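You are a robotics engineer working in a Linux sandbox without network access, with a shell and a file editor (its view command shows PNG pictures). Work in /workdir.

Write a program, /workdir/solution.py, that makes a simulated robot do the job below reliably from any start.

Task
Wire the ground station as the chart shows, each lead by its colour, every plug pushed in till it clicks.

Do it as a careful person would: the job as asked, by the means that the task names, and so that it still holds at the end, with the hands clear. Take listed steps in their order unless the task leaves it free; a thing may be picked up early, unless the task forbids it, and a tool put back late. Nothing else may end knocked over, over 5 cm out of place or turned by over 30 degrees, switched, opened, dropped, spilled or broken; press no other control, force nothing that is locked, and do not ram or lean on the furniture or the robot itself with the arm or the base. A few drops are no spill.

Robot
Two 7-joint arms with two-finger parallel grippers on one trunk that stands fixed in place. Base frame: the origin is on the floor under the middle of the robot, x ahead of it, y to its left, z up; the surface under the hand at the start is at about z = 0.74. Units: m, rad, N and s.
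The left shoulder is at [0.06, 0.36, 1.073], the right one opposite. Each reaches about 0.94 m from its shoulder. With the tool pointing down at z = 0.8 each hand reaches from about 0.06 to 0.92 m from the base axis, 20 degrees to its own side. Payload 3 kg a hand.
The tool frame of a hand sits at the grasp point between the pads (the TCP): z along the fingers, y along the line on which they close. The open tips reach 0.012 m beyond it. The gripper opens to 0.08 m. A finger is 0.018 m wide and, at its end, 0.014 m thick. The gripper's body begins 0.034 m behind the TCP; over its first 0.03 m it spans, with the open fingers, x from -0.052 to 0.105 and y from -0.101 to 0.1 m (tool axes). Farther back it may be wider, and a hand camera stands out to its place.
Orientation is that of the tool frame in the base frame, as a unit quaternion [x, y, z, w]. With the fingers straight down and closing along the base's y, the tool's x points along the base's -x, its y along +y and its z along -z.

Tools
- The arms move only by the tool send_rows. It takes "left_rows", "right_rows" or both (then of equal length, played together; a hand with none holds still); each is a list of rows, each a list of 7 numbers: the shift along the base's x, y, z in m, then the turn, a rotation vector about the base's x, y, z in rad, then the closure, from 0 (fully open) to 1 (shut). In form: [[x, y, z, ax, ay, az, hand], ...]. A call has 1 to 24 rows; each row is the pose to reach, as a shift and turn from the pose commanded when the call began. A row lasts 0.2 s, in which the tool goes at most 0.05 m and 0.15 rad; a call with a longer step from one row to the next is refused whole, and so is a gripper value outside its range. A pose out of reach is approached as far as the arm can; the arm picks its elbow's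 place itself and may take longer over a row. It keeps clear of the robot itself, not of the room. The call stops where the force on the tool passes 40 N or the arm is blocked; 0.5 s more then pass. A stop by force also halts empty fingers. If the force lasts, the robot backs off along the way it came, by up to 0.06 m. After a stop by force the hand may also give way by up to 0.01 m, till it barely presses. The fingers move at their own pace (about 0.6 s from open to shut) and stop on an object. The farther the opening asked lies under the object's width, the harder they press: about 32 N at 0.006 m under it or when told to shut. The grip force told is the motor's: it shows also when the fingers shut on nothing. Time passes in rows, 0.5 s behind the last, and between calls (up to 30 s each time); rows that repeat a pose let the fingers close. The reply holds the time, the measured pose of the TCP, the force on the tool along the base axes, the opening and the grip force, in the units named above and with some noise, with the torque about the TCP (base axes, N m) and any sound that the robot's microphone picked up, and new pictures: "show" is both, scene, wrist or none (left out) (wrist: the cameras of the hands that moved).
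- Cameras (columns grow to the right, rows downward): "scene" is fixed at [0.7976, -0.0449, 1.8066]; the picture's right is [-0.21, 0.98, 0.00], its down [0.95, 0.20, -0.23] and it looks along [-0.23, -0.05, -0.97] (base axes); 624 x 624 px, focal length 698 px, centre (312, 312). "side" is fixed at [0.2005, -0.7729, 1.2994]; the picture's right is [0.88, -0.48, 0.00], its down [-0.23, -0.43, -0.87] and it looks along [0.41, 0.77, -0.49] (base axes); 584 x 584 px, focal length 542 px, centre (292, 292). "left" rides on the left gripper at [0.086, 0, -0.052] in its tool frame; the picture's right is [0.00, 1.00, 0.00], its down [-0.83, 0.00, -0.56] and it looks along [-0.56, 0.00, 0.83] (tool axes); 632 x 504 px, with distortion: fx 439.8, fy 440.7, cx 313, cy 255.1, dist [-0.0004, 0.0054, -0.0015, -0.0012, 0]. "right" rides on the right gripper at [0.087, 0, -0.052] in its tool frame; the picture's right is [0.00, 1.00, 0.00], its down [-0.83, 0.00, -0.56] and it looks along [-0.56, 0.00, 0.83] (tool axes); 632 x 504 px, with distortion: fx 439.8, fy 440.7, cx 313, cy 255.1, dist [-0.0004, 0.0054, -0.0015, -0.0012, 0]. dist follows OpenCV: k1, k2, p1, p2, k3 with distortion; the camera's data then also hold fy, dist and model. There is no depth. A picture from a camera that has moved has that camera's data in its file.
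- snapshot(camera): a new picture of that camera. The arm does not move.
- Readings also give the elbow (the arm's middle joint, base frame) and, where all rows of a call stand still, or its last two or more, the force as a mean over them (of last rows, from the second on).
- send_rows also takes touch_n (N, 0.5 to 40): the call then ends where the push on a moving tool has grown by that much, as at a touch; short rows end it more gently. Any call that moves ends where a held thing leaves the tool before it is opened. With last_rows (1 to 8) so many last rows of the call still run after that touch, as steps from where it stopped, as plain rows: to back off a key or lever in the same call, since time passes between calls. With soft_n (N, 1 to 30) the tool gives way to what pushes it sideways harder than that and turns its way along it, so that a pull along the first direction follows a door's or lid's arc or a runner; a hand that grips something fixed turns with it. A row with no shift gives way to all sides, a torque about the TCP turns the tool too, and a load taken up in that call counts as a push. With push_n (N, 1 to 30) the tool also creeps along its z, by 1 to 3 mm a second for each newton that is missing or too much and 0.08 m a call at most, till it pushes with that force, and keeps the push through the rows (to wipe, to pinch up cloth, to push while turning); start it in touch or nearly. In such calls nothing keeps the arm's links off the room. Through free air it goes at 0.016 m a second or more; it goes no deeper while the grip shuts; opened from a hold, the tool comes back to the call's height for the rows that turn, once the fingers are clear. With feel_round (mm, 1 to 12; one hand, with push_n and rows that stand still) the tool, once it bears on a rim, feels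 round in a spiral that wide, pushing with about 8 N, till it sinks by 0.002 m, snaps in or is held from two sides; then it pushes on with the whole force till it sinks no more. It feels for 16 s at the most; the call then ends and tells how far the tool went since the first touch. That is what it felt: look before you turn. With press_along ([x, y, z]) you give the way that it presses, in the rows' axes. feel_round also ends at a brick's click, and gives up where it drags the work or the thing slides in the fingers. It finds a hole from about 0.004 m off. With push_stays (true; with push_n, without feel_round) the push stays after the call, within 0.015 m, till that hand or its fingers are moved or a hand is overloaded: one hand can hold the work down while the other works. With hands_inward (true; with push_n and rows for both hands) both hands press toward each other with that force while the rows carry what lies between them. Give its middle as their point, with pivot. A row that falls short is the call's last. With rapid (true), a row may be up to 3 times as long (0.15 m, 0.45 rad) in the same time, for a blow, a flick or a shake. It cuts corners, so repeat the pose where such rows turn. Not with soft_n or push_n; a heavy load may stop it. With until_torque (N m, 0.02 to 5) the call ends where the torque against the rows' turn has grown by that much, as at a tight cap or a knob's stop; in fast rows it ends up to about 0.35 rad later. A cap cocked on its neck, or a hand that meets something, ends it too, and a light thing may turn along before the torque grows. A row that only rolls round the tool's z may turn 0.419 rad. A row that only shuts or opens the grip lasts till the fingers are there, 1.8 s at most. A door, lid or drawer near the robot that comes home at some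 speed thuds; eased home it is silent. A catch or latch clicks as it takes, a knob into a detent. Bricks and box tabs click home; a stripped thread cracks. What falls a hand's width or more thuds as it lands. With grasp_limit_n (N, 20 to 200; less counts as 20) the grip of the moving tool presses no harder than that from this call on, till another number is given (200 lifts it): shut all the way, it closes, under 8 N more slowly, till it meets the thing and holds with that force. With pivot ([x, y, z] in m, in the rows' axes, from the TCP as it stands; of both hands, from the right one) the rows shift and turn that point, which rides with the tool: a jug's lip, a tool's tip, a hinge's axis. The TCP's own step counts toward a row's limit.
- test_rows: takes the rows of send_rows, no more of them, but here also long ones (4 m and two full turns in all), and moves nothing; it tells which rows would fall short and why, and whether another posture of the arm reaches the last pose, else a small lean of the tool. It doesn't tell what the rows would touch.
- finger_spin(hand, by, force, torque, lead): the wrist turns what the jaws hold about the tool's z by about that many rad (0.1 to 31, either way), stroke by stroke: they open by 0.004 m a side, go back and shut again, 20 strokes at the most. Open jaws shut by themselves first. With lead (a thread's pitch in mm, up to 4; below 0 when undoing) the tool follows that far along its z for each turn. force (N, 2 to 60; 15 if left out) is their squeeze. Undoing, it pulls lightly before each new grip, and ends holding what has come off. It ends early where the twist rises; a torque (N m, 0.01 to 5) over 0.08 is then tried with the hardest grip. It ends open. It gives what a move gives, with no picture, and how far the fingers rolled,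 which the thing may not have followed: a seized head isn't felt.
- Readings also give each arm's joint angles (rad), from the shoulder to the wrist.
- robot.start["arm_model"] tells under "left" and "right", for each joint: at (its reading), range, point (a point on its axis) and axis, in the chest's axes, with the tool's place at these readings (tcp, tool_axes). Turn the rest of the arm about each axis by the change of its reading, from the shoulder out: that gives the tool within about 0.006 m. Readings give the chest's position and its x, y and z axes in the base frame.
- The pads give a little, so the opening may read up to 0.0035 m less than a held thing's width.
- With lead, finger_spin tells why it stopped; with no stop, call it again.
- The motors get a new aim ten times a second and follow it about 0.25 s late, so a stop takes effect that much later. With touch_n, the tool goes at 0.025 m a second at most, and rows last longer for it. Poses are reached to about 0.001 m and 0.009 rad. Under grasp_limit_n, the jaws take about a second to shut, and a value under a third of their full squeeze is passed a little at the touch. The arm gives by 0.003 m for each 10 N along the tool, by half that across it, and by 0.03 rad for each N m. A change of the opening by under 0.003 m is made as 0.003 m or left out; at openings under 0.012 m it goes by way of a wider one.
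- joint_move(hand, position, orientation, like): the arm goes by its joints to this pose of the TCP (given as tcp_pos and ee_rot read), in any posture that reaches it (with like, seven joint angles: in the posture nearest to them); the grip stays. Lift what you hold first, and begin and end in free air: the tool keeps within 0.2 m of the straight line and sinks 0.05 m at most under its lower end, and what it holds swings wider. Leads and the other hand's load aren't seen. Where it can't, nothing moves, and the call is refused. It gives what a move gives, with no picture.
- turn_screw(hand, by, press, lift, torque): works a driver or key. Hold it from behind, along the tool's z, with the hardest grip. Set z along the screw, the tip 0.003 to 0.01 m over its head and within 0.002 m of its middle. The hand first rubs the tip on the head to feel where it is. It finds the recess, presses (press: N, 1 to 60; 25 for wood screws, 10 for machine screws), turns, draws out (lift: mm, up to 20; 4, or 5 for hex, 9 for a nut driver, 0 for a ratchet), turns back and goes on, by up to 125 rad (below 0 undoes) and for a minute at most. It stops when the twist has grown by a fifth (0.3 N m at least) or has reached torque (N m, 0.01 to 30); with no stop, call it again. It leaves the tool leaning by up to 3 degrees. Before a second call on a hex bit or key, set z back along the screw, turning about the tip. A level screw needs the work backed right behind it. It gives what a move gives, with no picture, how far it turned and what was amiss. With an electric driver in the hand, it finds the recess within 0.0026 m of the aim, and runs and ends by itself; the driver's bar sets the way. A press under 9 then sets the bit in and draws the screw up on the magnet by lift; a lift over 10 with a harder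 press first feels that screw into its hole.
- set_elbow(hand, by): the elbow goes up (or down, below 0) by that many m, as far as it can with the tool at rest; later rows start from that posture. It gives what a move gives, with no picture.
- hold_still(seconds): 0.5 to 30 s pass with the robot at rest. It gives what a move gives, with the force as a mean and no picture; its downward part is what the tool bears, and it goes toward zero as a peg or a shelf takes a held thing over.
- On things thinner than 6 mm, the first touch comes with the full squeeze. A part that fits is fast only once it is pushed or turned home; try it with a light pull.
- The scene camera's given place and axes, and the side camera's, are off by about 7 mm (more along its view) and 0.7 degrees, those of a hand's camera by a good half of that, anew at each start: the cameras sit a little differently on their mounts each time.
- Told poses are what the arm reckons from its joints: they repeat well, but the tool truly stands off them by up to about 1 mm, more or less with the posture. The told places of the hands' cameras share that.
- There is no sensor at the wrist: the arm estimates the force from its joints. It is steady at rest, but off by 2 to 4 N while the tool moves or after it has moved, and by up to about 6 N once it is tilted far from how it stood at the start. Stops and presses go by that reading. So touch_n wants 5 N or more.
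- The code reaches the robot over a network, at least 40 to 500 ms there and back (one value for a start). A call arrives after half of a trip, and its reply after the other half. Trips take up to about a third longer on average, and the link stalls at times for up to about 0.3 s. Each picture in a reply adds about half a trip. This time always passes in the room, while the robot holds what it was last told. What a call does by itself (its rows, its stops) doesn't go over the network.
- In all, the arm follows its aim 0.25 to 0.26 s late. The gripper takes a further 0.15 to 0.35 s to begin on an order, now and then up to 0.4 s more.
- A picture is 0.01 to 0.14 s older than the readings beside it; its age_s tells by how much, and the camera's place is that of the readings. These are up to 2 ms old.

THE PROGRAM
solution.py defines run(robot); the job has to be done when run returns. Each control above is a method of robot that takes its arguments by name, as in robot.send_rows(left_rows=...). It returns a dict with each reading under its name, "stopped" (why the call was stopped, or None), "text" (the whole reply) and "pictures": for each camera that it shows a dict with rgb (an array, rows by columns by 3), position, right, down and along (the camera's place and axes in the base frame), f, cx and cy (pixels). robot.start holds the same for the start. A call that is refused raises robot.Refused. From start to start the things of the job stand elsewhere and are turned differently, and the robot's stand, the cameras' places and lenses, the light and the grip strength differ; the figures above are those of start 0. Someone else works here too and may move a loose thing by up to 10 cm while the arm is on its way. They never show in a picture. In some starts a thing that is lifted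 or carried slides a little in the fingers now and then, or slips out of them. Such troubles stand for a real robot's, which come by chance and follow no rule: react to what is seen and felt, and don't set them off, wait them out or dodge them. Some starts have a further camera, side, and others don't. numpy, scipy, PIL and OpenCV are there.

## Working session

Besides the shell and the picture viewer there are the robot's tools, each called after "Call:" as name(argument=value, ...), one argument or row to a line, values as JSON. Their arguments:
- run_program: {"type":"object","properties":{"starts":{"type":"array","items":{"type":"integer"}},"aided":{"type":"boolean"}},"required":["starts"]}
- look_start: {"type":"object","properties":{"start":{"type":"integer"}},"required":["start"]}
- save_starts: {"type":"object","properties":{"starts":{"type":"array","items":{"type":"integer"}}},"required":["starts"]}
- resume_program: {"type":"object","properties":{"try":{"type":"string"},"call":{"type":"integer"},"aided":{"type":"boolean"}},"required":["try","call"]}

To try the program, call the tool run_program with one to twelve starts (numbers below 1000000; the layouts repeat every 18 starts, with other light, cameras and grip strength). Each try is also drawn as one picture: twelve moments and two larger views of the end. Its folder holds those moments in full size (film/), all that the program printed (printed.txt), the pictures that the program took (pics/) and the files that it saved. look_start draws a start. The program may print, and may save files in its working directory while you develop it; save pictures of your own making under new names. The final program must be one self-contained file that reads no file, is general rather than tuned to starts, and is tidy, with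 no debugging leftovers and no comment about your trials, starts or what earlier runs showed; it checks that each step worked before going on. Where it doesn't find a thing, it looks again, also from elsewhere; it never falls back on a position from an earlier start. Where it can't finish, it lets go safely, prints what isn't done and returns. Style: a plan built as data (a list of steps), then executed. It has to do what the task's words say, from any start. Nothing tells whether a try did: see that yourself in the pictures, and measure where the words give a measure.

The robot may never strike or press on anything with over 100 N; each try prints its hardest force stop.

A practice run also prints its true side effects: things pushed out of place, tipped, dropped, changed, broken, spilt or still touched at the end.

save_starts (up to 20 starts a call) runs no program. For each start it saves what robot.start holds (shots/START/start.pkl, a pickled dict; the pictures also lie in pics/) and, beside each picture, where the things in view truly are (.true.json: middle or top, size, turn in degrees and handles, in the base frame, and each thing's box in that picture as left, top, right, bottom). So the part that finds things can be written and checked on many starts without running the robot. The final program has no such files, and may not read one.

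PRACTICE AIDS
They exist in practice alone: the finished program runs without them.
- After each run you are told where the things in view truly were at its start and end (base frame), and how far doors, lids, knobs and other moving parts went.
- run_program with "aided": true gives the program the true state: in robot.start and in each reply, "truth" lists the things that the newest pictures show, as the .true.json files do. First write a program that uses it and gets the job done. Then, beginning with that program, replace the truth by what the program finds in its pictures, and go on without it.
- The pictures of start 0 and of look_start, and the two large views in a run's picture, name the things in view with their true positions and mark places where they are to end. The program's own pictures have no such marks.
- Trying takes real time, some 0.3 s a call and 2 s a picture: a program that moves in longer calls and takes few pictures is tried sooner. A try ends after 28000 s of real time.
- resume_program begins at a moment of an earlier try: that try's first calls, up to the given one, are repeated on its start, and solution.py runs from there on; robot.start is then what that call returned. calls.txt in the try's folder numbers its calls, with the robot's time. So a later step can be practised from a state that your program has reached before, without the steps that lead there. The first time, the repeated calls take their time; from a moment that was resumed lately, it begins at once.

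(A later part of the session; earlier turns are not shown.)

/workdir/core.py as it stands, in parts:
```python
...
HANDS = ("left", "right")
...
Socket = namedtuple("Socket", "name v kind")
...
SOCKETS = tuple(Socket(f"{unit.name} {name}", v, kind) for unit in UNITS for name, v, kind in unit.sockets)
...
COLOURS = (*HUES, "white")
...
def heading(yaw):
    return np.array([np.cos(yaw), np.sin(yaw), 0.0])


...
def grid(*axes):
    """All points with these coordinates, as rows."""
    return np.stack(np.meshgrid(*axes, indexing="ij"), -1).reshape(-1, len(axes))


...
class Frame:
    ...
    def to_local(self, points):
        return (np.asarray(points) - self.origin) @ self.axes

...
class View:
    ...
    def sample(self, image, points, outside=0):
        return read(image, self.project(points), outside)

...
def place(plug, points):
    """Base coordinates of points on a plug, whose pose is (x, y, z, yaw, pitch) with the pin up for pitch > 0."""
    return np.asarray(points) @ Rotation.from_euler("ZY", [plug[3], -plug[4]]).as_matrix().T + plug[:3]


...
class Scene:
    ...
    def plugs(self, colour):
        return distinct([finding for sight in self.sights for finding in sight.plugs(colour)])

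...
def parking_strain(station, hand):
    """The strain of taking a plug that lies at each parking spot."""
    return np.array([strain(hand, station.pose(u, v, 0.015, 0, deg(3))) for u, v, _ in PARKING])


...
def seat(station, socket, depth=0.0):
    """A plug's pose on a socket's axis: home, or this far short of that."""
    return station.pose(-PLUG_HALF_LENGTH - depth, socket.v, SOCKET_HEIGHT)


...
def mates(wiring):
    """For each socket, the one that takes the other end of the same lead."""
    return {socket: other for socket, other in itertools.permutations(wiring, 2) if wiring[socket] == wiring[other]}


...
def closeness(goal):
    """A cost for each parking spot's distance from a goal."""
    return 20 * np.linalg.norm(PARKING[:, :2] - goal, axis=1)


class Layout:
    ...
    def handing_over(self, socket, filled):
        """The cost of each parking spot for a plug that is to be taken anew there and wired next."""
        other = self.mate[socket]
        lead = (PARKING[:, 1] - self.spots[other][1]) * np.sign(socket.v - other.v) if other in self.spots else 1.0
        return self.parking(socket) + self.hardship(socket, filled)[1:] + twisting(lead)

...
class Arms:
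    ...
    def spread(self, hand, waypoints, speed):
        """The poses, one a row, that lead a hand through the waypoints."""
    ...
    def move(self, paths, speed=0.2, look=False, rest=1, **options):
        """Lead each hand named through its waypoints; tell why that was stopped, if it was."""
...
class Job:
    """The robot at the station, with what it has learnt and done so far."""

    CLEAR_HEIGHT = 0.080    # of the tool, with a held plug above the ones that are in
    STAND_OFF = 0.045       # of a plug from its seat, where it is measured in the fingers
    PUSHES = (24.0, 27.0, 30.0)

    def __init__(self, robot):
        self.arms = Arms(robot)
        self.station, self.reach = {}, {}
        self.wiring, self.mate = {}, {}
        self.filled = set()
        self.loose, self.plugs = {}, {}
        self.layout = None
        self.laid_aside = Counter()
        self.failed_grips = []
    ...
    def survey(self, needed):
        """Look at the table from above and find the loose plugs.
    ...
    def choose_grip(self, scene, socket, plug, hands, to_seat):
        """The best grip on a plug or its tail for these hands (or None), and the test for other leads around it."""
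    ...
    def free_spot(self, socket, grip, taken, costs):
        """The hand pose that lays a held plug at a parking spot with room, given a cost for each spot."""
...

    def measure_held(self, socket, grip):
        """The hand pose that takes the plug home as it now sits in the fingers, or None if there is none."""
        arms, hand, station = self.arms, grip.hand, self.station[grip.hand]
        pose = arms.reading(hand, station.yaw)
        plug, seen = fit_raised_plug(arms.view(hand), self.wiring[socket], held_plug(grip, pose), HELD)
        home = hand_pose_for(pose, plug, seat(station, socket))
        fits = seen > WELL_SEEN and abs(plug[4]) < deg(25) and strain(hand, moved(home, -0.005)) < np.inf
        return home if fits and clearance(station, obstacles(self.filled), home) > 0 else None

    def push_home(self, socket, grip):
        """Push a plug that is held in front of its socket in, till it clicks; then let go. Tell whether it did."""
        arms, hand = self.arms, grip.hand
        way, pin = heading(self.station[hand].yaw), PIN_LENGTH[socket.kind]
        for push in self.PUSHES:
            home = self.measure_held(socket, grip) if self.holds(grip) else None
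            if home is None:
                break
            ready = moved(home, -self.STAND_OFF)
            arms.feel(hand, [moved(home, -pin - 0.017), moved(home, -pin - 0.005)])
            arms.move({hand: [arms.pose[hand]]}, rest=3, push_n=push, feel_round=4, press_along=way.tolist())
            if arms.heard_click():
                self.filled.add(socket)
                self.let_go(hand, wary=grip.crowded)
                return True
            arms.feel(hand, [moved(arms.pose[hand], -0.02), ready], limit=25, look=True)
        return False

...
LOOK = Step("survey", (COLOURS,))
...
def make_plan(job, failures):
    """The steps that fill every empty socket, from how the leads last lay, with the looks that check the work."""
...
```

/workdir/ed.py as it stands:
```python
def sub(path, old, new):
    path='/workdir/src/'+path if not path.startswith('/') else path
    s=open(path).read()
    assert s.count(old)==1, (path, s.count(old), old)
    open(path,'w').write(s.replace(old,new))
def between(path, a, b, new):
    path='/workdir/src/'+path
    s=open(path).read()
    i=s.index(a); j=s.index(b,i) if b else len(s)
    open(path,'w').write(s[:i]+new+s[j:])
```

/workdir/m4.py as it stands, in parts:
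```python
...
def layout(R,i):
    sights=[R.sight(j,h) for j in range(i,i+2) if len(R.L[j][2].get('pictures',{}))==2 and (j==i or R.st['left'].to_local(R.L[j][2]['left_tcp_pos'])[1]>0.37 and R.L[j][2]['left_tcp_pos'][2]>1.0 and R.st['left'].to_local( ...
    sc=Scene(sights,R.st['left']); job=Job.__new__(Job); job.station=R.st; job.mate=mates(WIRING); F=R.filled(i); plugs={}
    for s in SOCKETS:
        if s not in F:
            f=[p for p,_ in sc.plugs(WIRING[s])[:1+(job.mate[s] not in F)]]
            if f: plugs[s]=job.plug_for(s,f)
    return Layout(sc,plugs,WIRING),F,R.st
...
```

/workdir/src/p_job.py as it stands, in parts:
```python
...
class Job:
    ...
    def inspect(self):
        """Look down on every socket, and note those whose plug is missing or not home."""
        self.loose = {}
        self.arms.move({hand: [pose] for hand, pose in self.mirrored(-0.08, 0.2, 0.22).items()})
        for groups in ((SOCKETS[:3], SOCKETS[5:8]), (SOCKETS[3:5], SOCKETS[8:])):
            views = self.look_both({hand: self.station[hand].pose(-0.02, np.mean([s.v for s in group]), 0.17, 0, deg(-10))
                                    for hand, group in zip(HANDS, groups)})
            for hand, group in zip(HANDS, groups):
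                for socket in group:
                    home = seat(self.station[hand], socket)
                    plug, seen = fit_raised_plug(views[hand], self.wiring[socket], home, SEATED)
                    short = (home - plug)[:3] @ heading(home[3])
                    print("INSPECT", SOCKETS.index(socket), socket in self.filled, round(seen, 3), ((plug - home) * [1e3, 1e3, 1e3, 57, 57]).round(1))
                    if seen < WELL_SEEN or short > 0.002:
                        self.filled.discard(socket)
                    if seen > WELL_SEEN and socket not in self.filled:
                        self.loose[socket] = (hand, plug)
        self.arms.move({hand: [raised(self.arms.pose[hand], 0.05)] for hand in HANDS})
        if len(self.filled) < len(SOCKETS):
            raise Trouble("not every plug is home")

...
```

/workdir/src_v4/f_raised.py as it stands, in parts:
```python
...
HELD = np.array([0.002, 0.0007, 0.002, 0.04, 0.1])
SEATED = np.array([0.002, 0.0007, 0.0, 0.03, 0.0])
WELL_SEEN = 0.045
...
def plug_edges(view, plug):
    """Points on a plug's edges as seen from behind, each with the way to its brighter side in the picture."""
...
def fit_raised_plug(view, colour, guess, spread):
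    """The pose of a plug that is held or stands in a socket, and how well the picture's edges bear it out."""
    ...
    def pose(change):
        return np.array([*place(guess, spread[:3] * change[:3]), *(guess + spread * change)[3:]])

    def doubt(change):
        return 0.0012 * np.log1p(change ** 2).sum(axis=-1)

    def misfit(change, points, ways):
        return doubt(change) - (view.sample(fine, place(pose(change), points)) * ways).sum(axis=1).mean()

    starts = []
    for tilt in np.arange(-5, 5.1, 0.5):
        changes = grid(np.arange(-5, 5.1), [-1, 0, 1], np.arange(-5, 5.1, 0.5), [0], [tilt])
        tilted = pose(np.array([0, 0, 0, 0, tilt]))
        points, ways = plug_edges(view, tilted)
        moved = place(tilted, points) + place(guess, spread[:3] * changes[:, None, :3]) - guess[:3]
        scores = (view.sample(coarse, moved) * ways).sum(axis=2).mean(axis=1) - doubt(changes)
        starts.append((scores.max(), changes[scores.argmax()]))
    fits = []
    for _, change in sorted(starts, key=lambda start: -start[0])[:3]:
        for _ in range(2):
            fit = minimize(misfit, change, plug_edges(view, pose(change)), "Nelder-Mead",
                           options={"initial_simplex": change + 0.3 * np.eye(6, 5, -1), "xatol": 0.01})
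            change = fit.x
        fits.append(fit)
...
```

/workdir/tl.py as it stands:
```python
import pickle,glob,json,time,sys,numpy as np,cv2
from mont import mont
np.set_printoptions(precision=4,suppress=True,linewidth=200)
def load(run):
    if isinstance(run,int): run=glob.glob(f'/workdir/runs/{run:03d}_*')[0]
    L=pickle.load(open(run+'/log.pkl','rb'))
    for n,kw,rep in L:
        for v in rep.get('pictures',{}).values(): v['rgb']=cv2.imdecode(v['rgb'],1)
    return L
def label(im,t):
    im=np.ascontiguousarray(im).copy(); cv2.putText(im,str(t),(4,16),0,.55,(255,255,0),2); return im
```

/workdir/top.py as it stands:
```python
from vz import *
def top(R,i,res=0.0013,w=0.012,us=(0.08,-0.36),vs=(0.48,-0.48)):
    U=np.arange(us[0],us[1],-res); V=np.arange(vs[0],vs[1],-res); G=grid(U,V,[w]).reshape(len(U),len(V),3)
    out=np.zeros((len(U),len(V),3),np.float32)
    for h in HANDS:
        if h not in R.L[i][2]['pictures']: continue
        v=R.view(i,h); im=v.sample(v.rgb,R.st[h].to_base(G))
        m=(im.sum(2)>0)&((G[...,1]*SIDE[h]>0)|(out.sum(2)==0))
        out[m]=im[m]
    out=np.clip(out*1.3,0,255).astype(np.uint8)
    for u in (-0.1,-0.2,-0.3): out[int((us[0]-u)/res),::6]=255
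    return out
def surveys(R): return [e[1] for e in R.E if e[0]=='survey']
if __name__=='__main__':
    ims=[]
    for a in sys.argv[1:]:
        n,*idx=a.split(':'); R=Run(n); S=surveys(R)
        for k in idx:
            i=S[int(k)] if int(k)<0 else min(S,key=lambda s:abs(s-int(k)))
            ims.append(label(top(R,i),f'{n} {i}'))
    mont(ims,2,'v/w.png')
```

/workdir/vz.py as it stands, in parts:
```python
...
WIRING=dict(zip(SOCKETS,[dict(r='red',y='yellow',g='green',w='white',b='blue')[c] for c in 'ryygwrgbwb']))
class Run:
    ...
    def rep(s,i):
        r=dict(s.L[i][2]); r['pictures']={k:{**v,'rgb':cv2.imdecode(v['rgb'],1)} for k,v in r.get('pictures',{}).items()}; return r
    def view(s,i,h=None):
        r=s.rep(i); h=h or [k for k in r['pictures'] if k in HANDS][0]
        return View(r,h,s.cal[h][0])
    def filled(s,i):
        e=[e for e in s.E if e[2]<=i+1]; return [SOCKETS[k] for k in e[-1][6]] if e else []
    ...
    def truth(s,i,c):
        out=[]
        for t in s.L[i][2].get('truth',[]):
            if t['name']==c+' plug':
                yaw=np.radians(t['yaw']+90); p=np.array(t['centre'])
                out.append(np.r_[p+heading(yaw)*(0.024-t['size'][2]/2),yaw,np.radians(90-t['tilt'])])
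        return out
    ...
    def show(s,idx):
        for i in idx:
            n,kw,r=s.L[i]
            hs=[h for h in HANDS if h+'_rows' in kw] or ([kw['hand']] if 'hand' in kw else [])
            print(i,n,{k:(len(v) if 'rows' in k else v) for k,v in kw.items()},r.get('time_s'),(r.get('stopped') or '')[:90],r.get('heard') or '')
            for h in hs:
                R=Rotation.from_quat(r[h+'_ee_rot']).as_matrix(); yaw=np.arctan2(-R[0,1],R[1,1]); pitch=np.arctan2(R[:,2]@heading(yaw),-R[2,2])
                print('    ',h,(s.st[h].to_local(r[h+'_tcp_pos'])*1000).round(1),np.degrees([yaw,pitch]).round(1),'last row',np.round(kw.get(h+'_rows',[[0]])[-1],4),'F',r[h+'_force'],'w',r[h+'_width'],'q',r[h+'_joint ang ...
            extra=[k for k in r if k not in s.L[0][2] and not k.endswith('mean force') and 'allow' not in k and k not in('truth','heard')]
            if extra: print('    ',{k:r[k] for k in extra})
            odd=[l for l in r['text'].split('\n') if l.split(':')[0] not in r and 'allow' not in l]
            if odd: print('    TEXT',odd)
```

View /workdir/v/w.png

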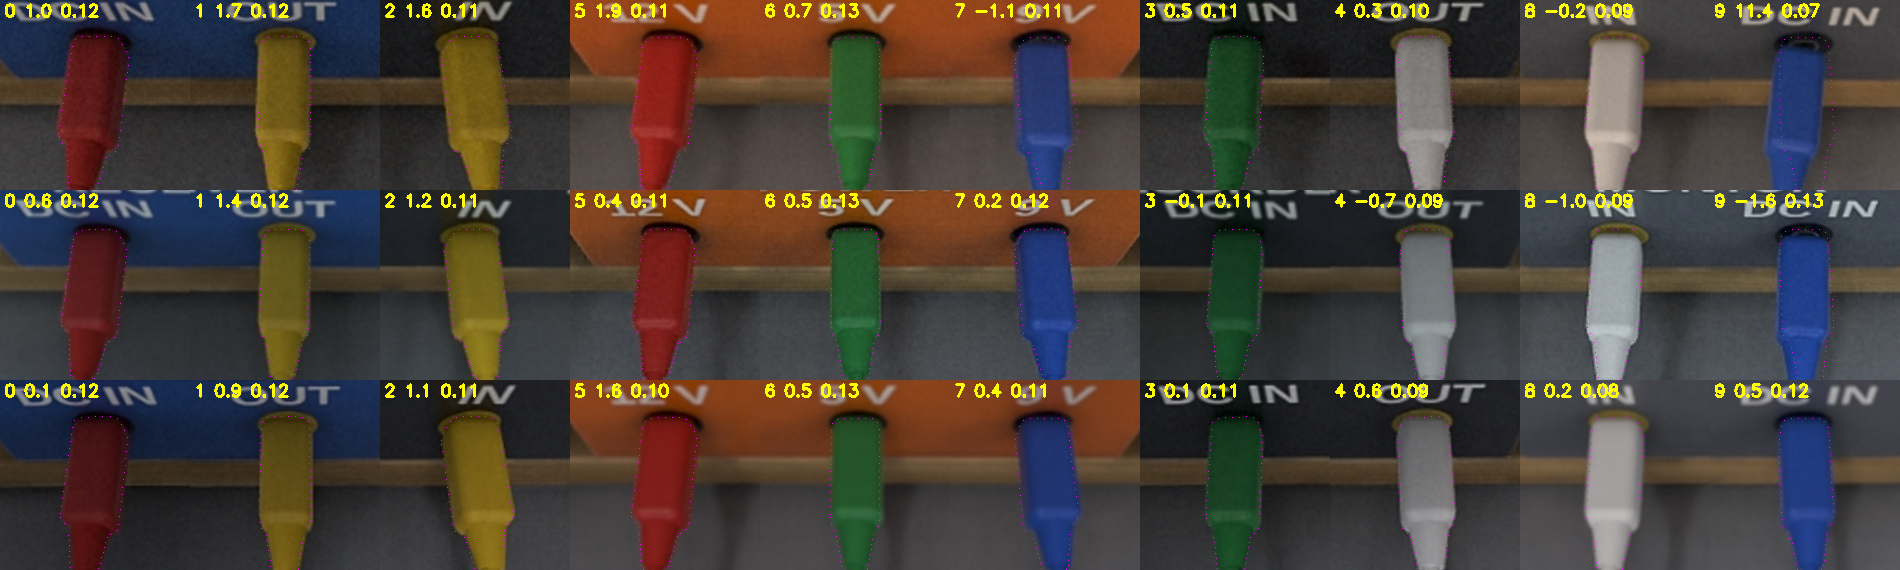

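```bash
cd /workdir; python3 - <<'E'
from ed import *
sub('f_raised.py','SEATED = np.array([0.002, 0.0007, 0.0, 0.03, 0.0])','SEATED = np.array([0.002, 0.0015, 0.0, 0.04, 0.0])')
between('f_raised.py','    starts = []\n','        scores = (view.sample(coarse','''    starts = []
    shifts = grid(np.arange(-5, 5.1), [-1, 0, 1], np.arange(-5, 5.1, 0.5) if spread[2] else [0], [0], [0])
    for turn in np.outer(np.arange(-5, 5.1, 0.5), np.eye(5)[spread.argmax()]):
        changes, turned = shifts + turn, pose(turn)
        points, ways = plug_edges(view, turned)
        moved = place(turned, points) + place(guess, spread[:3] * changes[:, None, :3]) - guess[:3]
''')
sub('p_job.py','''if seen < WELL_SEEN or short > 0.002:''','''if seen < WELL_SEEN or not -0.004 < short < 0.002:''')
E
./build.sh dev; cat > t8.py <<'E'
from vz import *
import glob
for n in sorted(glob.glob('/workdir/runs/011*')):
    R=Run(n); e=[e for e in R.E if e[0]=='inspect']
    if not e: continue
    e=e[-1]; out=[]
    idx=[i for i in range(e[1],e[2]) if len(R.L[i][2].get('pictures',{}))==2]
    for i,groups in zip(idx,((SOCKETS[:3], SOCKETS[5:8]), (SOCKETS[3:5], SOCKETS[8:]))):
        for h,g in zip(HANDS,groups):
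            v=R.view(i,h)
            for s in g:
                home=seat(R.st[h],s); p,q=fit_raised_plug(v,WIRING[s],home,SEATED)
                out.append(f'{SOCKETS.index(s)}:{(p-home)[0]*1e3:.1f}/{(p-home)[3]*57:.0f}/{q*100:.0f}')
    print(n[-7:],' '.join(out))
E
python3 t8.py
```

```text
start36 0:0.1/-0/12 1:0.9/-0/12 2:1.1/0/11 5:1.6/-1/10 6:0.5/-0/13 7:0.4/1/11 3:0.1/0/11 4:0.6/0/9 8:0.2/0/8 9:0.5/-0/12
start37 0:0.1/0/13 1:1.0/0/13 2:1.7/0/11 5:0.8/2/11 6:-0.3/-0/13 7:-0.6/-0/11 3:0.5/1/12 4:0.6/0/10 8:0.0/0/8 9:0.2/-0/13
start38 0:1.0/0/12 1:1.7/0/12 2:1.6/0/11 5:1.9/-0/11 6:0.7/0/13 7:-1.1/-2/11 3:0.5/1/11 4:0.3/0/10 8:-0.1/0/9 9:-2.5/-7/13
start39 0:0.6/-0/12 1:1.4/0/12 2:1.2/0/11 5:0.4/-1/11 6:0.5/1/13 7:0.2/-1/12 3:-0.1/0/10 4:-0.8/1/9 8:-1.0/-1/9 9:-1.6/-3/13
start40 0:-1.4/-1/12 1:1.0/-0/12 2:1.0/0/10 5:0.7/-0/10 6:0.9/0/13 7:0.6/-0/11 3:0.1/1/11 4:0.3/0/10 8:0.0/0/8 9:0.2/-0/12
start41 0:0.8/0/12 1:1.8/0/12 2:1.1/0/11 5:-0.4/1/12 6:-0.2/-0/13 7:-1.1/-2/11 3:0.5/1/11 4:0.4/0/10 8:-0.1/-0/9 9:-0.2/-1/13
start43 0:-0.0/-1/12 1:0.9/0/12 2:0.6/0/10 5:0.5/1/11 6:-1.0/-0/12 7:-0.9/0/10 3:-0.0/0/11 4:0.1/0/9 8:0.2/0/7 9:0.1/-2/12
start45 0:-0.2/-0/12 1:0.8/-0/12 2:1.0/0/10 5:0.1/-1/10 6:0.2/-0/13 7:0.2/1/11 3:0.6/0/11 4:0.6/0/9 8:-0.1/-0/9 9:-0.0/1/12
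start50 0:1.0/-0/12 1:1.8/0/12 2:1.4/0/10 5:0.7/1/12 6:-0.2/-1/14 7:-0.1/1/11 3:0.6/0/11 4:0.6/0/9 8:-0.3/0/8 9:-0.1/-0/13
start52 0:0.2/-0/12 1:1.2/0/12 2:1.0/-0/11 5:1.2/1/11 6:0.0/-0/13 7:0.1/2/11 3:0.3/0/11 4:0.2/0/9 8:-0.2/0/8 9:-0.1/-1/12
```

```bash
cd /workdir; cat > t9.py <<'E'
from vz import *
import glob
for n in sorted(glob.glob('/workdir/runs/011*')+glob.glob('/workdir/runs/009*')):
    R=Run(n); T={}
    st=[t for t in R.L[0][2]['truth'] if 'plug' not in t['name']]
    for i in range(len(R.L)-12,len(R.L)):
        for c in COLOURS:
            for p in R.truth(i,c):
                l=R.st['left'].to_local(p[:3])
                if l[2]>0.03:
                    k=int(np.argmin([abs(s.v-l[1]) for s in SOCKETS])); T[k]=(p[0],p[3],p[4])
    if not T: continue
    x0=np.median([t[0] for t in T.values()])
    print(n[-11:],' '.join(f'{k}:{(T[k][0]-x0)*1e3:.1f}/{np.degrees(T[k][1]):.0f}' for k in sorted(T)))
print(R.L[-3][2].get('truth',[None])[:1], R.L[0][2]['truth'][:3])
E
python3 t9.py
```

```text
009_start10 0:0.0/0 1:0.0/0 2:0.0/0 3:0.0/0 4:0.0/0 5:0.0/0 6:0.0/0 7:0.0/0 8:0.0/0 9:-1.0/0
009_start11 0:-1.0/-1 1:0.0/0 2:0.0/0 3:0.0/0 4:0.0/0 5:0.0/0 6:-1.0/0 7:0.0/0 8:0.0/0 9:0.0/-1
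009_start12 0:0.0/0 1:0.0/0 2:0.0/0 3:0.0/0 4:0.0/0 5:0.0/0 6:0.0/0 7:0.0/-1 8:0.0/0 9:0.0/0
009_start13 0:0.0/0 1:0.0/0 2:0.0/0 3:0.0/0 4:0.0/0 5:0.0/-2 6:0.0/0 7:0.0/0 8:0.0/0 9:0.0/0
/009_start2 1:0.0/0 2:0.0/0 4:0.0/0 7:0.0/0 8:0.0/0 9:0.0/0
/009_start5 0:0.0/0 1:0.0/0 2:0.0/0 3:0.0/0 4:0.0/0 5:0.0/0 6:0.0/0 7:-1.0/-2 8:0.0/0 9:0.0/0
/009_start6 0:0.0/0 1:0.0/0 2:0.0/0 3:0.0/0 4:0.0/0 5:0.0/0 6:0.0/0 7:0.0/0 8:0.0/0 9:0.0/0
/009_start8 0:0.0/0 1:0.0/0 2:0.0/0 3:0.0/0 4:0.0/0 5:0.0/0 6:0.0/0 7:0.0/0 8:0.0/0 9:0.0/0
011_start36 0:0.0/0 1:0.0/0 2:0.0/0 3:0.0/0 4:0.0/0 5:0.0/0 6:0.0/0 7:0.0/0 8:0.0/0 9:0.0/0
011_start37 0:0.0/0 1:0.0/0 2:0.0/0 3:0.0/0 4:0.0/0 5:0.0/0 6:0.0/0 7:0.0/-1 8:0.0/0 9:0.0/0
011_start38 0:0.0/0 1:0.0/0 2:0.0/0 3:0.0/1 4:0.0/0 5:0.0/0 6:0.0/0 7:-2.0/-3 8:0.0/0 9:-3.0/-7
011_start39 0:0.0/0 1:0.0/0 2:0.0/0 3:-1.0/1 4:-1.0/1 5:0.0/0 6:0.0/0 7:0.0/-1 8:-1.0/-1 9:-2.0/-3
011_start40 0:-2.0/-1 1:0.0/0 2:0.0/0 3:0.0/0 4:0.0/0 5:0.0/0 6:0.0/0 7:0.0/-1 8:0.0/0 9:0.0/0
011_start41 0:0.0/0 1:0.0/0 2:0.0/0 3:0.0/1 4:0.0/0 5:-1.0/1 6:0.0/0 7:-1.0/-2 8:0.0/0 9:0.0/-1
011_start43 0:-1.0/-1 1:0.0/0 2:0.0/0 3:0.0/0 4:0.0/0 5:0.0/0 6:0.0/0 7:0.0/0 8:0.0/0 9:-1.0/-2
011_start45 0:0.0/0 1:0.0/0 2:0.0/0 3:0.0/0 4:0.0/0 5:0.0/0 6:0.0/0 7:0.0/0 8:0.0/0 9:-1.0/1
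011_start50 0:0.0/0 1:0.0/0 2:0.0/0 3:-1.0/0 4:0.0/0 5:0.0/0 6:0.0/0 7:-1.0/0 8:0.0/0 9:0.0/0
011_start51 0:0.0/-1 1:0.0/0 2:0.0/0 3:-1.0/0 4:0.0/0 6:0.0/0 7:0.0/0 8:0.0/0 9:0.0/-1
011_start52 0:0.0/0 1:0.0/0 2:0.0/0 3:0.0/0 4:0.0/0 5:0.0/0 6:0.0/0 7:-1.0/1 8:0.0/0 9:0.0/0
011_start53 0:0.0/0 1:0.0/1 3:0.0/0 4:0.0/0 5:0.0/0 6:0.0/0 7:0.0/-2 8:0.0/0 9:0.0/-1
[{'name': 'yellow lead', 'centre': [0.468, -0.057, 0.764], 'corners': [[0.504, 0.119, 0.782], [0.482, 0.112, 0.779], [0.454, -0.169, 0.768], [0.508, -0.166, 0.768]], 'top_z': 0.782}] [{'name': 'yellow lead', 'centre': [0.326, -0.012, 0.743], 'corners': [[0.393, 0.082, 0.746], [0.244, -0.033, 0.742], [0.275, -0.078, 0.744], [0.442, 0.008, 0.746]], 'top_z': 0.746}, {'name': 'yellow plug', 'centre': [0.414, 0.095, 0.746], 'size': [0.012, 0.012, 0.052], 'yaw': -59.0, 'tilt': 90, 'foot_top_z': [0.74, 0.752]}, {'name': 'yellow plug', 'centre': [0.463, 0.019, 0.746], 'size': [0.012, 0.012, 0.052], 'yaw': -62.0, 'tilt': 90, 'foot_top_z': [0.74, 0.752]}]
```

```bash
cd /workdir; cat > t9.py <<'E'
from vz import *
import glob
def track(n,k):
    R=Run(n); c=WIRING[SOCKETS[k]]; out=[]; last=None
    for i in range(len(R.L)):
        for t in R.L[i][2].get('truth',[]):
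            if t['name']==c+' plug':
                l=R.st['left'].to_local(t['centre'])
                if l[2]>0.03 and abs(l[1]-SOCKETS[k].v)<0.01 and l[0]>-0.03:
                    s=(t['centre'],t['yaw'],t['tilt'])
                    if s!=last: out.append(f'{i}:{s}')
                    last=s
    print(n,k,' '.join(out)); 
    print('   ',[(e[2],SOCKETS.index(Socket(*e[3][0]))) for e in R.E if e[0]=='wire'])
track('011_start40',0); track('011_start41',7); track('011_start45',9); track('009_start11',0); track('011_start50',3)
E
python3 t9.py; python3 top.py 011_start40:-1 011_start41:-1; ls runs/011_start40/film
```

```text
011_start40 0 145:([0.561, 0.37, 0.781], -90.0, 90) 146:([0.574, 0.372, 0.783], -91.0, 88) 147:([0.574, 0.371, 0.783], -91.0, 88) 156:([0.574, 0.371, 0.782], -91.0, 89)
    [(107, 9), (121, 7), (136, 5), (150, 0), (164, 1), (177, 2), (191, 4), (203, 8), (218, 3), (233, 6)]
011_start41 7 103:([0.726, -0.129, 0.782], -90.0, 89) 153:([0.726, -0.128, 0.782], -92.0, 90) 163:([0.726, -0.128, 0.782], -92.0, 91) 164:([0.725, -0.128, 0.781], -93.0, 93) 176:([0.725, -0.128, 0.781], -92.0, 93) 177:([0.725, -0.128, 0.781], -92.0, 92)
    [(93, 9), (107, 7), (122, 5), (135, 0), (150, 1), (171, 2), (185, 4), (198, 8), (213, 3), (227, 6)]
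011_start45 9 67:([0.61, -0.204, 0.781], -90.0, 90) 68:([0.625, -0.204, 0.783], -89.0, 88) 82:([0.625, -0.204, 0.782], -89.0, 89)
    [(72, 9), (86, 7), (100, 2), (113, 1), (127, 8), (140, 4), (155, 3), (170, 6), (185, 5), (198, 0)]
009_start11 0 214:([0.561, 0.271, 0.782], -90.0, 90) 215:([0.575, 0.272, 0.783], -92.0, 88) 216:([0.575, 0.271, 0.783], -91.0, 88)
    [(94, 1), (107, 2), (122, 4), (135, 8), (149, 9), (162, 7), (177, 3), (191, 6), (206, 5), (219, 0)]
011_start50 3 137:([0.612, 0.045, 0.782], -90.0, 90) 138:([0.625, 0.045, 0.783], -90.0, 87) 151:([0.625, 0.045, 0.783], -90.0, 88)
    [(59, 9), (73, 7), (87, 1), (100, 2), (114, 4), (127, 8), (142, 3), (158, 6), (173, 5), (186, 0)]
00_0s.png
01_30s.png
02_69s.png
03_97s.png
04_121s.png
05_158s.png
06_233s.png
07_289s.png
08_366s.png
09_473s.png
10_667s.png
11_748s.png
```

```bash
cd /workdir; cat > t9.py <<'E'
from vz import *
import glob
R=Run('011_start40'); R.show(range(144,149)); print(R.L[147][2]['text'][:900])
rows=[]
for n in sorted(glob.glob('/workdir/runs/011*')):
    R=Run(n)
    for e in R.E:
        if e[0]=='push_home' and e[4][0]:
            k=SOCKETS.index(Socket(*e[3][0])); h=e[3][1][1]
            m=[x for x in R.E if x[0]=='measure_held' and e[1]<=x[1]<=e[2]][-1]; home=m[4][0]
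            i=[i for i in range(e[1],e[2]) if 'push_n' in R.L[i][1]][-1]; r=R.L[i][2]
            fin=None
            for j in range(i+1,min(i+30,len(R.L))):
                for t in R.L[j][2].get('truth',[]):
                    l=R.st['left'].to_local(t['centre'])
                    if fin is None and 'plug' in t['name'] and l[2]>0.03 and abs(l[1]-SOCKETS[k].v)<0.01 and l[0]>-0.03: fin=t
            if fin is None: continue
            x0=round(R.st['left'].origin[0],2)-(0.014 if SOCKETS[k].kind=='barrel' else 0.012)
            rows.append((round((fin['centre'][0]-x0)*1e3),n[-2:],k,h[0],fin['yaw']+90,fin['tilt'],((np.array(r[h+'_tcp_pos'])-home[:3])*1e3).round(1),r[h+'_force'],r[h+'_moment'],round(r['time_s']-R.L[i-1][2]['time_s'],1)))
rows.sort(key=lambda r:r[0])
for r in rows[:16]+rows[40::8]: print(*r)
print(Counter((r[0],SOCKETS[r[2]].kind) for r in rows))
E
python3 t9.py
```

```text
144 send_rows {'show': 'wrist', 'touch_n': 10, 'left_rows': 1} 446.2  
     left [-60.8 262.3  50.3] [0.2 3.1] last row [0. 0. 0. 0. 0. 0. 1.] F [-2.2, -0.7, 1.1] w 0.0118 q [-0.054, 0.36, 0.024, 2.512, -0.03, 0.216, 0.002]
145 send_rows {'touch_n': 10, 'left_rows': 5} 448.9  
     left [-29.3 261.8  49.5] [0.2 3. ] last row [ 0.031  -0.0006 -0.0006 -0.     -0.0016  0.      1.    ] F [-3.5, -1.9, -0.2] w 0.0118 q [-0.049, 0.414, 0.024, 2.409, -0.03, 0.267, 0.003]
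146 send_rows {'push_n': 24.0, 'feel_round': 4, 'press_along': [0.9999985216588068, -0.0017194999857452977, 0.0], 'left_rows': 4} 457.4 stopped in row 4 (left hand): it sank and bears again, or is held from two sides; the comm snap
     left [-15.7 262.9  50.9] [-1.3  1.5] last row [0. 0. 0. 0. 0. 0. 1.] F [5.8, 0.0, -2.5] w 0.0118 q [-0.052, 0.435, 0.026, 2.347, -0.035, 0.335, -0.017]
     {'the left tool went since the first touch': [0.0062, 0.0008, 0.0007], 'stopped in row 4 (left hand)': 'it sank and bears again, or is held from two sides; the commanded pose is now the measured one'}
147 send_rows {'left_rows': 3} 459.2  
     left [-18.  262.2  50.9] [-1.1  1.5] last row [ 0.      0.      0.     -0.0023  0.0001 -0.      0.7   ] F [-1.3, -1.1, 0.0] w 0.0239 q [-0.052, 0.431, 0.026, 2.354, -0.035, 0.332, -0.017]
148 send_rows {'touch_n': 8, 'left_rows': 4} 461.3  
     left [-17.8 263.1  79.8] [-1.1  1.1] last row [ 0.      0.      0.0291 -0.0023  0.     -0.      0.7   ] F [-0.2, -0.4, -1.6] w 0.0239 q [-0.065, 0.356, 0.038, 2.363, -0.023, 0.403, -0.03]
time_s: 459.2
left_tcp_pos: [0.5718, 0.3706, 0.7901]
left_ee_rot: [0.01, 1.0, 0.001, 0.013]
left_force: [-1.3, -1.1, 0.0]
left_mean force: [-0.4, -0.87, -0.33]
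left_moment: [0.13, -0.32, -0.03]
left_width: 0.0239
left_finger_force: 0.0
left_joint angles: [-0.052, 0.431, 0.026, 2.354, -0.035, 0.332, -0.017]
left_elbow: [0.267, 0.3691, 1.326]
right_tcp_pos: [0.4201, -0.5004, 1.0994]
right_ee_rot: [-0.001, 0.996, 0.001, -0.088]
right_force: [1.4, 0.2, -0.1]
right_mean force: [1.29, 0.13, -0.17]
right_moment: [0.02, 0.05, -0.07]
right_width: 0.0239
right_finger_force: 0.0
right_joint angles: [0.11, -0.45, -0.401, 2.389, -0.216, 1.353, -0.176]
right_elbow: [-0.0051, -0.3999, 1.39]
left joints allow a turn about the tool's z of: [4.363, -2.793]
chest position: [0.0001, 0.0001, 1.073]
chest axes: [[1.0, 0.0, 0.0], [0.0, 1.0, 0.0], [0.0, 0.0, 1.0]]
-2 40 0 l -1.0 88 [-0.7  0.9  0.7] [5.8, 0.0, -2.5] [-0.02, -0.3, -0.01] 8.5
-1 39 3 l 0.0 87 [ 0.4 -0.   0.5] [-1.2, 0.4, -0.8] [-0.11, 0.3, -0.09] 4.4
-1 41 5 l 2.0 88 [-0.7 -0.6  1.8] [-3.5, 0.4, 1.3] [0.01, -0.13, -0.18] 11.8
-1 43 0 l -1.0 88 [-0.   0.6  0.9] [-0.2, 2.9, -1.9] [-0.28, -0.11, -0.01] 9.4
-1 45 9 r 1.0 88 [ 0.2 -0.4  1.3] [-1.9, 0.0, 3.6] [0.03, -0.12, -0.01] 10.6
-1 50 7 r 0.0 87 [0.2 0.8 1. ] [-1.2, 0.1, -0.9] [-0.09, 0.02, 0.09] 9.5
-1 50 3 r 0.0 87 [-1.   0.6  1.4] [-1.7, 0.4, -1.3] [-0.05, -0.08, 0.04] 9.4
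-1 51 3 r 0.0 93 [-0.4 -0.   0.5] [-1.3, 0.0, -0.2] [-0.06, -0.03, 0.06] 4.8
-1 52 7 l 1.0 87 [ 1.1 -0.6  0.6] [-0.3, 1.1, 0.2] [0.07, 0.05, 0.05] 11.9
0 36 5 r 0.0 89 [ 0.5 -0.4  1.8] [-2.2, -0.2, -0.3] [0.04, 0.2, -0.05] 5.0
0 36 0 l 0.0 89 [-0.3 -0.1  0.4] [-2.1, 0.7, 0.0] [-0.21, -0.26, -0.2] 4.6
0 36 1 l 0.0 89 [-0.1  0.1 -0. ] [-2.0, 1.2, 0.5] [-0.17, -0.13, -0.09] 4.8
0 36 2 l 0.0 89 [-0.4 -0.3  0.6] [-1.4, 1.8, 0.6] [-0.33, -0.1, -0.09] 4.6
0 36 3 r 0.0 89 [ 1.6 -0.6  1. ] [-1.9, 1.2, 0.7] [-0.1, 0.07, 0.11] 4.5
0 36 6 r 0.0 89 [ 1.6 -1.  -0. ] [-1.4, 0.4, -0.4] [-0.06, -0.1, 0.04] 4.9
0 36 9 r 0.0 89 [ 0.2 -0.3  0.8] [-2.5, -0.1, -0.1] [-0.08, 0.11, 0.01] 5.0
0 39 2 l 0.0 90 [0.  0.2 0.7] [-3.2, 1.2, -1.2] [-0.38, -0.03, -0.05] 4.4
0 40 9 r 0.0 89 [ 0.3 -0.   0.4] [-1.6, 1.4, -0.1] [-0.23, -0.13, 0.01] 4.5
0 40 6 r 0.0 90 [ 0.9 -0.1 -0.6] [-0.9, -0.8, -0.2] [-0.11, -0.09, -0.05] 4.4
0 41 3 r 0.0 89 [0.5 0.  0.8] [-3.7, -0.8, -0.6] [0.1, -0.3, 0.27] 5.3
0 43 4 l 0.0 89 [ 0.  -0.3  1.1] [0.7, 3.5, 0.8] [-0.25, 0.11, 0.19] 4.3
0 45 4 l 0.0 89 [-0.5 -0.1  0.9] [-2.9, 0.5, -0.2] [0.12, -0.33, 0.12] 4.4
0 50 4 r 0.0 89 [0.2 0.4 0.6] [-1.9, 0.2, -0.1] [0.01, -0.1, 0.12] 4.1
0 51 7 r 0.0 88 [ 0.2 -0.1 -0.2] [-1.7, -1.1, -0.3] [0.07, -0.2, 0.05] 4.5
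0 52 1 l 0.0 90 [ 0.7  0.5 -0. ] [-2.2, -0.2, -0.2] [0.0, -0.04, -0.1] 4.4
0 53 9 r 0.0 89 [ 0.4 -0.7  0.8] [-3.5, -1.6, 0.0] [0.18, -0.44, -0.02] 3.9
Counter({(0, 'barrel'): 63, (0, 'jack'): 47, (-1, 'barrel'): 8, (-2, 'barrel'): 1})
```

```bash
cd /workdir; cat > t9.py <<'E'
from vz import *
import glob
rows=[]
for n in sorted(glob.glob('/workdir/runs/011*')+glob.glob('/workdir/runs/009*')):
    R=Run(n)
    for e in R.E:
        if e[0]=='push_home':
            k=SOCKETS.index(Socket(*e[3][0])); h=e[3][1][1]
            for m in [x for x in R.E if x[0]=='measure_held' and e[1]<=x[1]<e[2]]:
                home=m[4][0]
                if home is None: continue
                i=[i for i in range(m[1],e[2]) if 'push_n' in R.L[i][1]][0]; r=R.L[i][2]; b=R.L[i-1][2]
                def pose(r):
                    A=Rotation.from_quat(r[h+'_ee_rot']).as_matrix(); yaw=np.arctan2(-A[0,1],A[1,1]); return np.r_[r[h+'_tcp_pos'],yaw,np.arctan2(A[:,2]@heading(yaw),-A[2,2])]
                d0=(pose(b)-home)*[1e3,1e3,1e3,57,57]; d1=(pose(r)-home)*[1e3,1e3,1e3,57,57]
                rows.append((SOCKETS[k].kind=='barrel',r['time_s']-b['time_s'],r.get('heard')=='snap',d0[1],d0[2]+0.026*17.5*d0[4],d1[1],d1[2]+0.016*17.5*d1[4],d1[4],int(n.split('start')[1]),k,h=='left'))
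A=np.array(rows,float); np.set_printoptions(precision=1,suppress=True,linewidth=200)
for bar in (1,0):
    B=A[A[:,0]==bar]; q=B[:,1]<6
    print('barrel',bar,len(B),'quick',q.sum(),'pre',B[q][:,3:5].mean(0).round(2),B[q][:,3:5].std(0).round(2),'post',B[q][:,5:8].mean(0).round(2),B[q][:,5:8].std(0).round(2))
    print(B[~q|(B[:,2]==0)][:,1:])
E
python3 t9.py
```

```text
barrel 1 117 quick 97 pre [ 0.  -0.3] [0.3 0.3] post [-0.  -0.1 -1.6] [0.4 0.6 0.3]
[[12.1  1.   0.3 -0.4 -0.9  1.  -3.3 10.   9.   0. ]
 [ 9.5  1.  -0.9  0.3 -1.   0.1 -2.8 11.   6.   0. ]
 [ 9.   1.   0.2 -0.5  1.  -0.2 -2.1 11.   0.   1. ]
 [ 9.9  1.  -0.3 -0.1  0.5 -0.4 -1.7 12.   7.   0. ]
 [ 9.   1.   0.3  0.6  1.   1.  -1.5 13.   5.   1. ]
 [10.1  1.  -0.3 -0.7 -0.1 -0.1 -3.3  5.   7.   0. ]
 [ 8.5  1.   0.5 -0.9 -0.2  0.6 -1.5  5.   5.   1. ]
 [10.7  1.  -0.5 -0.5 -0.2  0.7 -3.1 37.   3.   0. ]
 [ 6.3  1.  -0.4 -0.4  0.1 -0.8 -1.1 39.   7.   0. ]
 [ 8.9  1.  -0.3 -0.1  0.6 -0.4 -1.5 40.   7.   1. ]
 [ 8.5  1.  -0.2 -0.7  0.9  0.3 -1.6 40.   0.   1. ]
 [11.8  1.  -0.2 -0.5 -0.6  1.  -2.8 41.   5.   1. ]
 [10.2  1.   0.2 -0.8 -0.   0.4 -3.1 43.   3.   1. ]
 [ 9.4  1.   0.4 -0.1  0.6  0.2 -2.6 43.   0.   1. ]
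 [10.6  1.  -0.4  0.1 -0.4  0.6 -2.4 45.   9.   0. ]
 [ 9.5  1.   0.3 -0.6  0.8  0.  -3.4 50.   7.   0. ]
 [ 9.4  1.   0.4 -0.4  0.6  0.5 -3.2 50.   3.   0. ]
 [10.8  0.   0.2 -0.4 -0.6  1.3 -2.  51.   7.   0. ]
 [ 9.   1.  -0.9 -0.6  0.6 -0.2 -2.1 51.   0.   1. ]
 [11.9  1.   0.1 -0.5 -0.6 -0.2 -3.1 52.   7.   1. ]]
barrel 0 79 quick 79 pre [ 0.1 -0.3] [0.4 0.4] post [-0.   0.3 -1.2] [0.4 0.4 0.3]
[]
```

```bash
cd /workdir; cat > t9.py <<'E'
from vz import *
import glob
rows=[]
for n in sorted(glob.glob('/workdir/runs/011*')+glob.glob('/workdir/runs/009*')):
    R=Run(n)
    for e in R.E:
        if e[0]=='push_home':
            k=SOCKETS.index(Socket(*e[3][0])); h=e[3][1][1]
            for i in [i for i in range(e[1],e[2]) if 'push_n' in R.L[i][1]]:
                r=R.L[i][2]; b=R.L[i-1][2]
                w=r.get(f'the {h} tool went since the first touch',[np.nan]*3)
                rows.append((SOCKETS[k].kind,round(r['time_s']-b['time_s'],1),tuple(round(x*1e3,1) for x in w),round((r[h+'_tcp_pos'][0]-b[h+'_tcp_pos'][0])*1e3,1),(r['stopped'] or '').split('): ')[-1][:22],r.get('heard'),r[h+'_force'][0]))
rows.sort(key=lambda r:(r[0],r[1]))
B=[r for r in rows if r[0]=='barrel']; J=[r for r in rows if r[0]=='jack']
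for r in B[:97:10]+B[97:]+J[::12]: print(*r)
E
python3 t9.py
```

```text
barrel 3.8 (8.0, 0.0, 0.9) 15.2 it sank and bears agai snap -4.0
barrel 4.2 (7.5, 0.1, 0.7) 15.1 it sank and bears agai snap -2.2
barrel 4.3 (7.5, 0.0, 0.4) 14.6 it sank and bears agai snap -1.8
barrel 4.3 (7.5, 0.0, 0.3) 15.0 it sank and bears agai snap -2.3
barrel 4.4 (7.5, 0.1, 0.6) 15.5 it sank and bears agai snap -1.2
barrel 4.5 (7.6, 0.1, 0.7) 15.8 it sank and bears agai snap -1.7
barrel 4.6 (7.6, 0.0, 0.6) 14.8 it sank and bears agai snap -4.6
barrel 4.8 (7.5, 0.1, 0.6) 15.7 it sank and bears agai snap -4.5
barrel 5.0 (7.4, 0.2, 0.7) 13.6 it sank and bears agai snap -2.8
barrel 5.3 (7.4, 0.0, 0.8) 17.1 it sank and bears agai snap -2.8
barrel 6.3 (7.6, 0.0, 0.4) 14.9 it sank and bears agai snap -3.7
barrel 8.5 (7.6, 0.0, 0.7) 15.9 it sank and bears agai snap -5.1
barrel 8.5 (6.2, 0.8, 0.7) 13.6 it sank and bears agai snap 5.8
barrel 8.9 (7.5, 0.5, 0.4) 15.8 it sank and bears agai snap -5.3
barrel 9.0 (7.5, 0.6, 0.7) 14.7 it sank and bears agai snap -1.6
barrel 9.0 (7.4, 0.5, 0.7) 14.4 it sank and bears agai snap -2.4
barrel 9.0 (7.5, 0.6, 0.7) 15.3 it sank and bears agai snap -1.7
barrel 9.4 (7.4, 0.4, 1.0) 14.9 it sank and bears agai snap -0.2
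barrel 9.4 (7.8, 0.2, 1.2) 13.4 it sank and bears agai snap -1.7
barrel 9.5 (7.6, -0.2, 1.4) 16.1 it sank and bears agai snap -2.7
barrel 9.5 (7.6, 0.3, 1.3) 14.4 it sank and bears agai snap -1.2
barrel 9.9 (7.3, 0.5, 0.6) 14.8 it sank and bears agai snap -1.9
barrel 10.1 (7.6, 0.1, 1.1) 15.9 it sank and bears agai snap -3.7
barrel 10.2 (7.4, -0.2, 1.3) 14.7 it sank and bears agai snap -0.7
barrel 10.6 (7.3, -0.4, 1.0) 15.6 it sank and bears agai snap -1.9
barrel 10.7 (7.7, -0.2, 1.3) 15.1 it sank and bears agai snap -2.3
barrel 10.8 (3.6, -0.7, 2.4) 11.0 it sank and bears agai None -1.5
barrel 11.8 (7.4, -0.6, 1.1) 14.6 it sank and bears agai snap -3.5
barrel 11.9 (7.5, -0.4, 1.2) 15.9 it sank and bears agai snap -0.3
barrel 12.1 (7.7, -0.4, 1.7) 14.8 it sank and bears agai snap -2.6
jack 3.8 (12.7, -0.2, 0.9) 18.5 it sank and bears agai snap -1.2
jack 4.1 (12.5, 0.1, 0.9) 18.6 it sank and bears agai snap -2.0
jack 4.3 (10.2, -0.2, 0.4) 18.3 it sank and bears agai snap -2.9
jack 4.4 (10.0, -0.1, 0.4) 19.8 it sank and bears agai snap -1.8
jack 4.4 (9.6, 0.0, 0.5) 19.2 it sank and bears agai snap -3.0
jack 4.6 (9.7, -0.1, 0.3) 19.2 it sank and bears agai snap 0.3
jack 4.7 (9.6, -0.2, 0.6) 19.7 it sank and bears agai snap -3.3
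```

```bash
cd /workdir; python3 - <<'E'
from ed import *
sub('p_job.py','''                self.filled.add(socket)
''','''                self.filled.add(socket)
                arms.move({hand: [arms.pose[hand]]}, rest=5, push_n=self.LAST_PUSH, press_along=way.tolist())
''')
sub('p_job.py','''    PUSHES = (24.0, 27.0, 30.0)
''','''    PUSHES = (24.0, 27.0, 30.0)
    LAST_PUSH = 18.0        # after the click, to be sure that the plug is right home
''')
E
./build.sh dev; python3 -m pyflakes core.py 2>/dev/null | head; cat > t10.py <<'E'
# offline smoke test of the planning half of the job on a logged survey
from vz import *
from top import surveys
import time
R=Run('011_start53'); i=surveys(R)[0]
class Rb:
    start=R.L[0][2]
job=Job(Rb()); job.station=R.st; job.wiring=WIRING; job.mate=mates(WIRING); job.reach={h:parking_strain(R.st[h],h) for h in HANDS}
job.look_both=lambda poses:{h:R.view(i,h) for h in HANDS}
sc=job.survey(COLOURS); t=time.time(); plan=make_plan(job,Counter()); print(time.time()-t,[(s.action,[getattr(a,'name',a) for a in s.arguments]) for s in plan if s!=LOOK][:5])
for st in [s for s in plan if s.action=='lay_aside']:
    s,goal=st.arguments; g,taken=job.choose_grip(sc,s,job.plugs[s],HANDS,False); job.arms.pose[g.hand]=g.pose; t=time.time()
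    p=job.free_spot(s,g,taken,closeness(goal)+np.minimum(*job.reach.values()))
    print(s.name,np.round(goal,2),g.hand,g.offset,R.st['left'].to_local(g.pose[:3]).round(3),R.st['left'].to_local(p[:3]).round(3),np.degrees([g.pose[3],p[3]]).round(),round(time.time()-t,2))
    job.layout.handing_over(s,job.filled)
E
python3 t10.py
```

```text
0.9183578491210938 [('lay_aside', ['RECORDER IN', (np.float64(-0.12368251812174688), np.float64(-0.04614138258845893))]), ('lay_aside', ['RECORDER OUT', (np.float64(-0.10000000000000009), np.float64(-0.053999999999999604))]), ('lay_aside', ['POWER 5 V', (np.float64(-0.16000000000000006), np.float64(-0.43099999999999994))]), ('lay_aside', ['RECORDER DC IN', (np.float64(-0.10000000000000009), np.float64(-0.3659999999999999))]), ('wire', ['MONITOR DC IN'])]
RECORDER IN [-0.12 -0.05] left 0.002 [-0.081  0.109  0.015] [-0.102 -0.055  0.015] [27. 20.] 0.07
RECORDER OUT [-0.1  -0.05] right 0.007 [-0.057 -0.122  0.016] [-0.108 -0.052  0.016] [-7. -2.] 0.06
POWER 5 V [-0.16 -0.43] right 0.002 [-0.082 -0.371  0.015] [-0.164 -0.431  0.015] [2. 0.] 0.06
RECORDER DC IN [-0.1  -0.37] right 0.002 [-0.086 -0.281  0.015] [-0.124 -0.327  0.015] [2. 0.] 0.07
RECEIVER DC IN [-0.12  0.32] left 0.012 [-0.092  0.308  0.015] [-0.131  0.319  0.015] [39. 20.] 0.06
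POWER 12 V [-0.1   0.26] left 0.088 [-0.096  0.19   0.013] [-0.169  0.177  0.013] [39. 39.] 0.04
```

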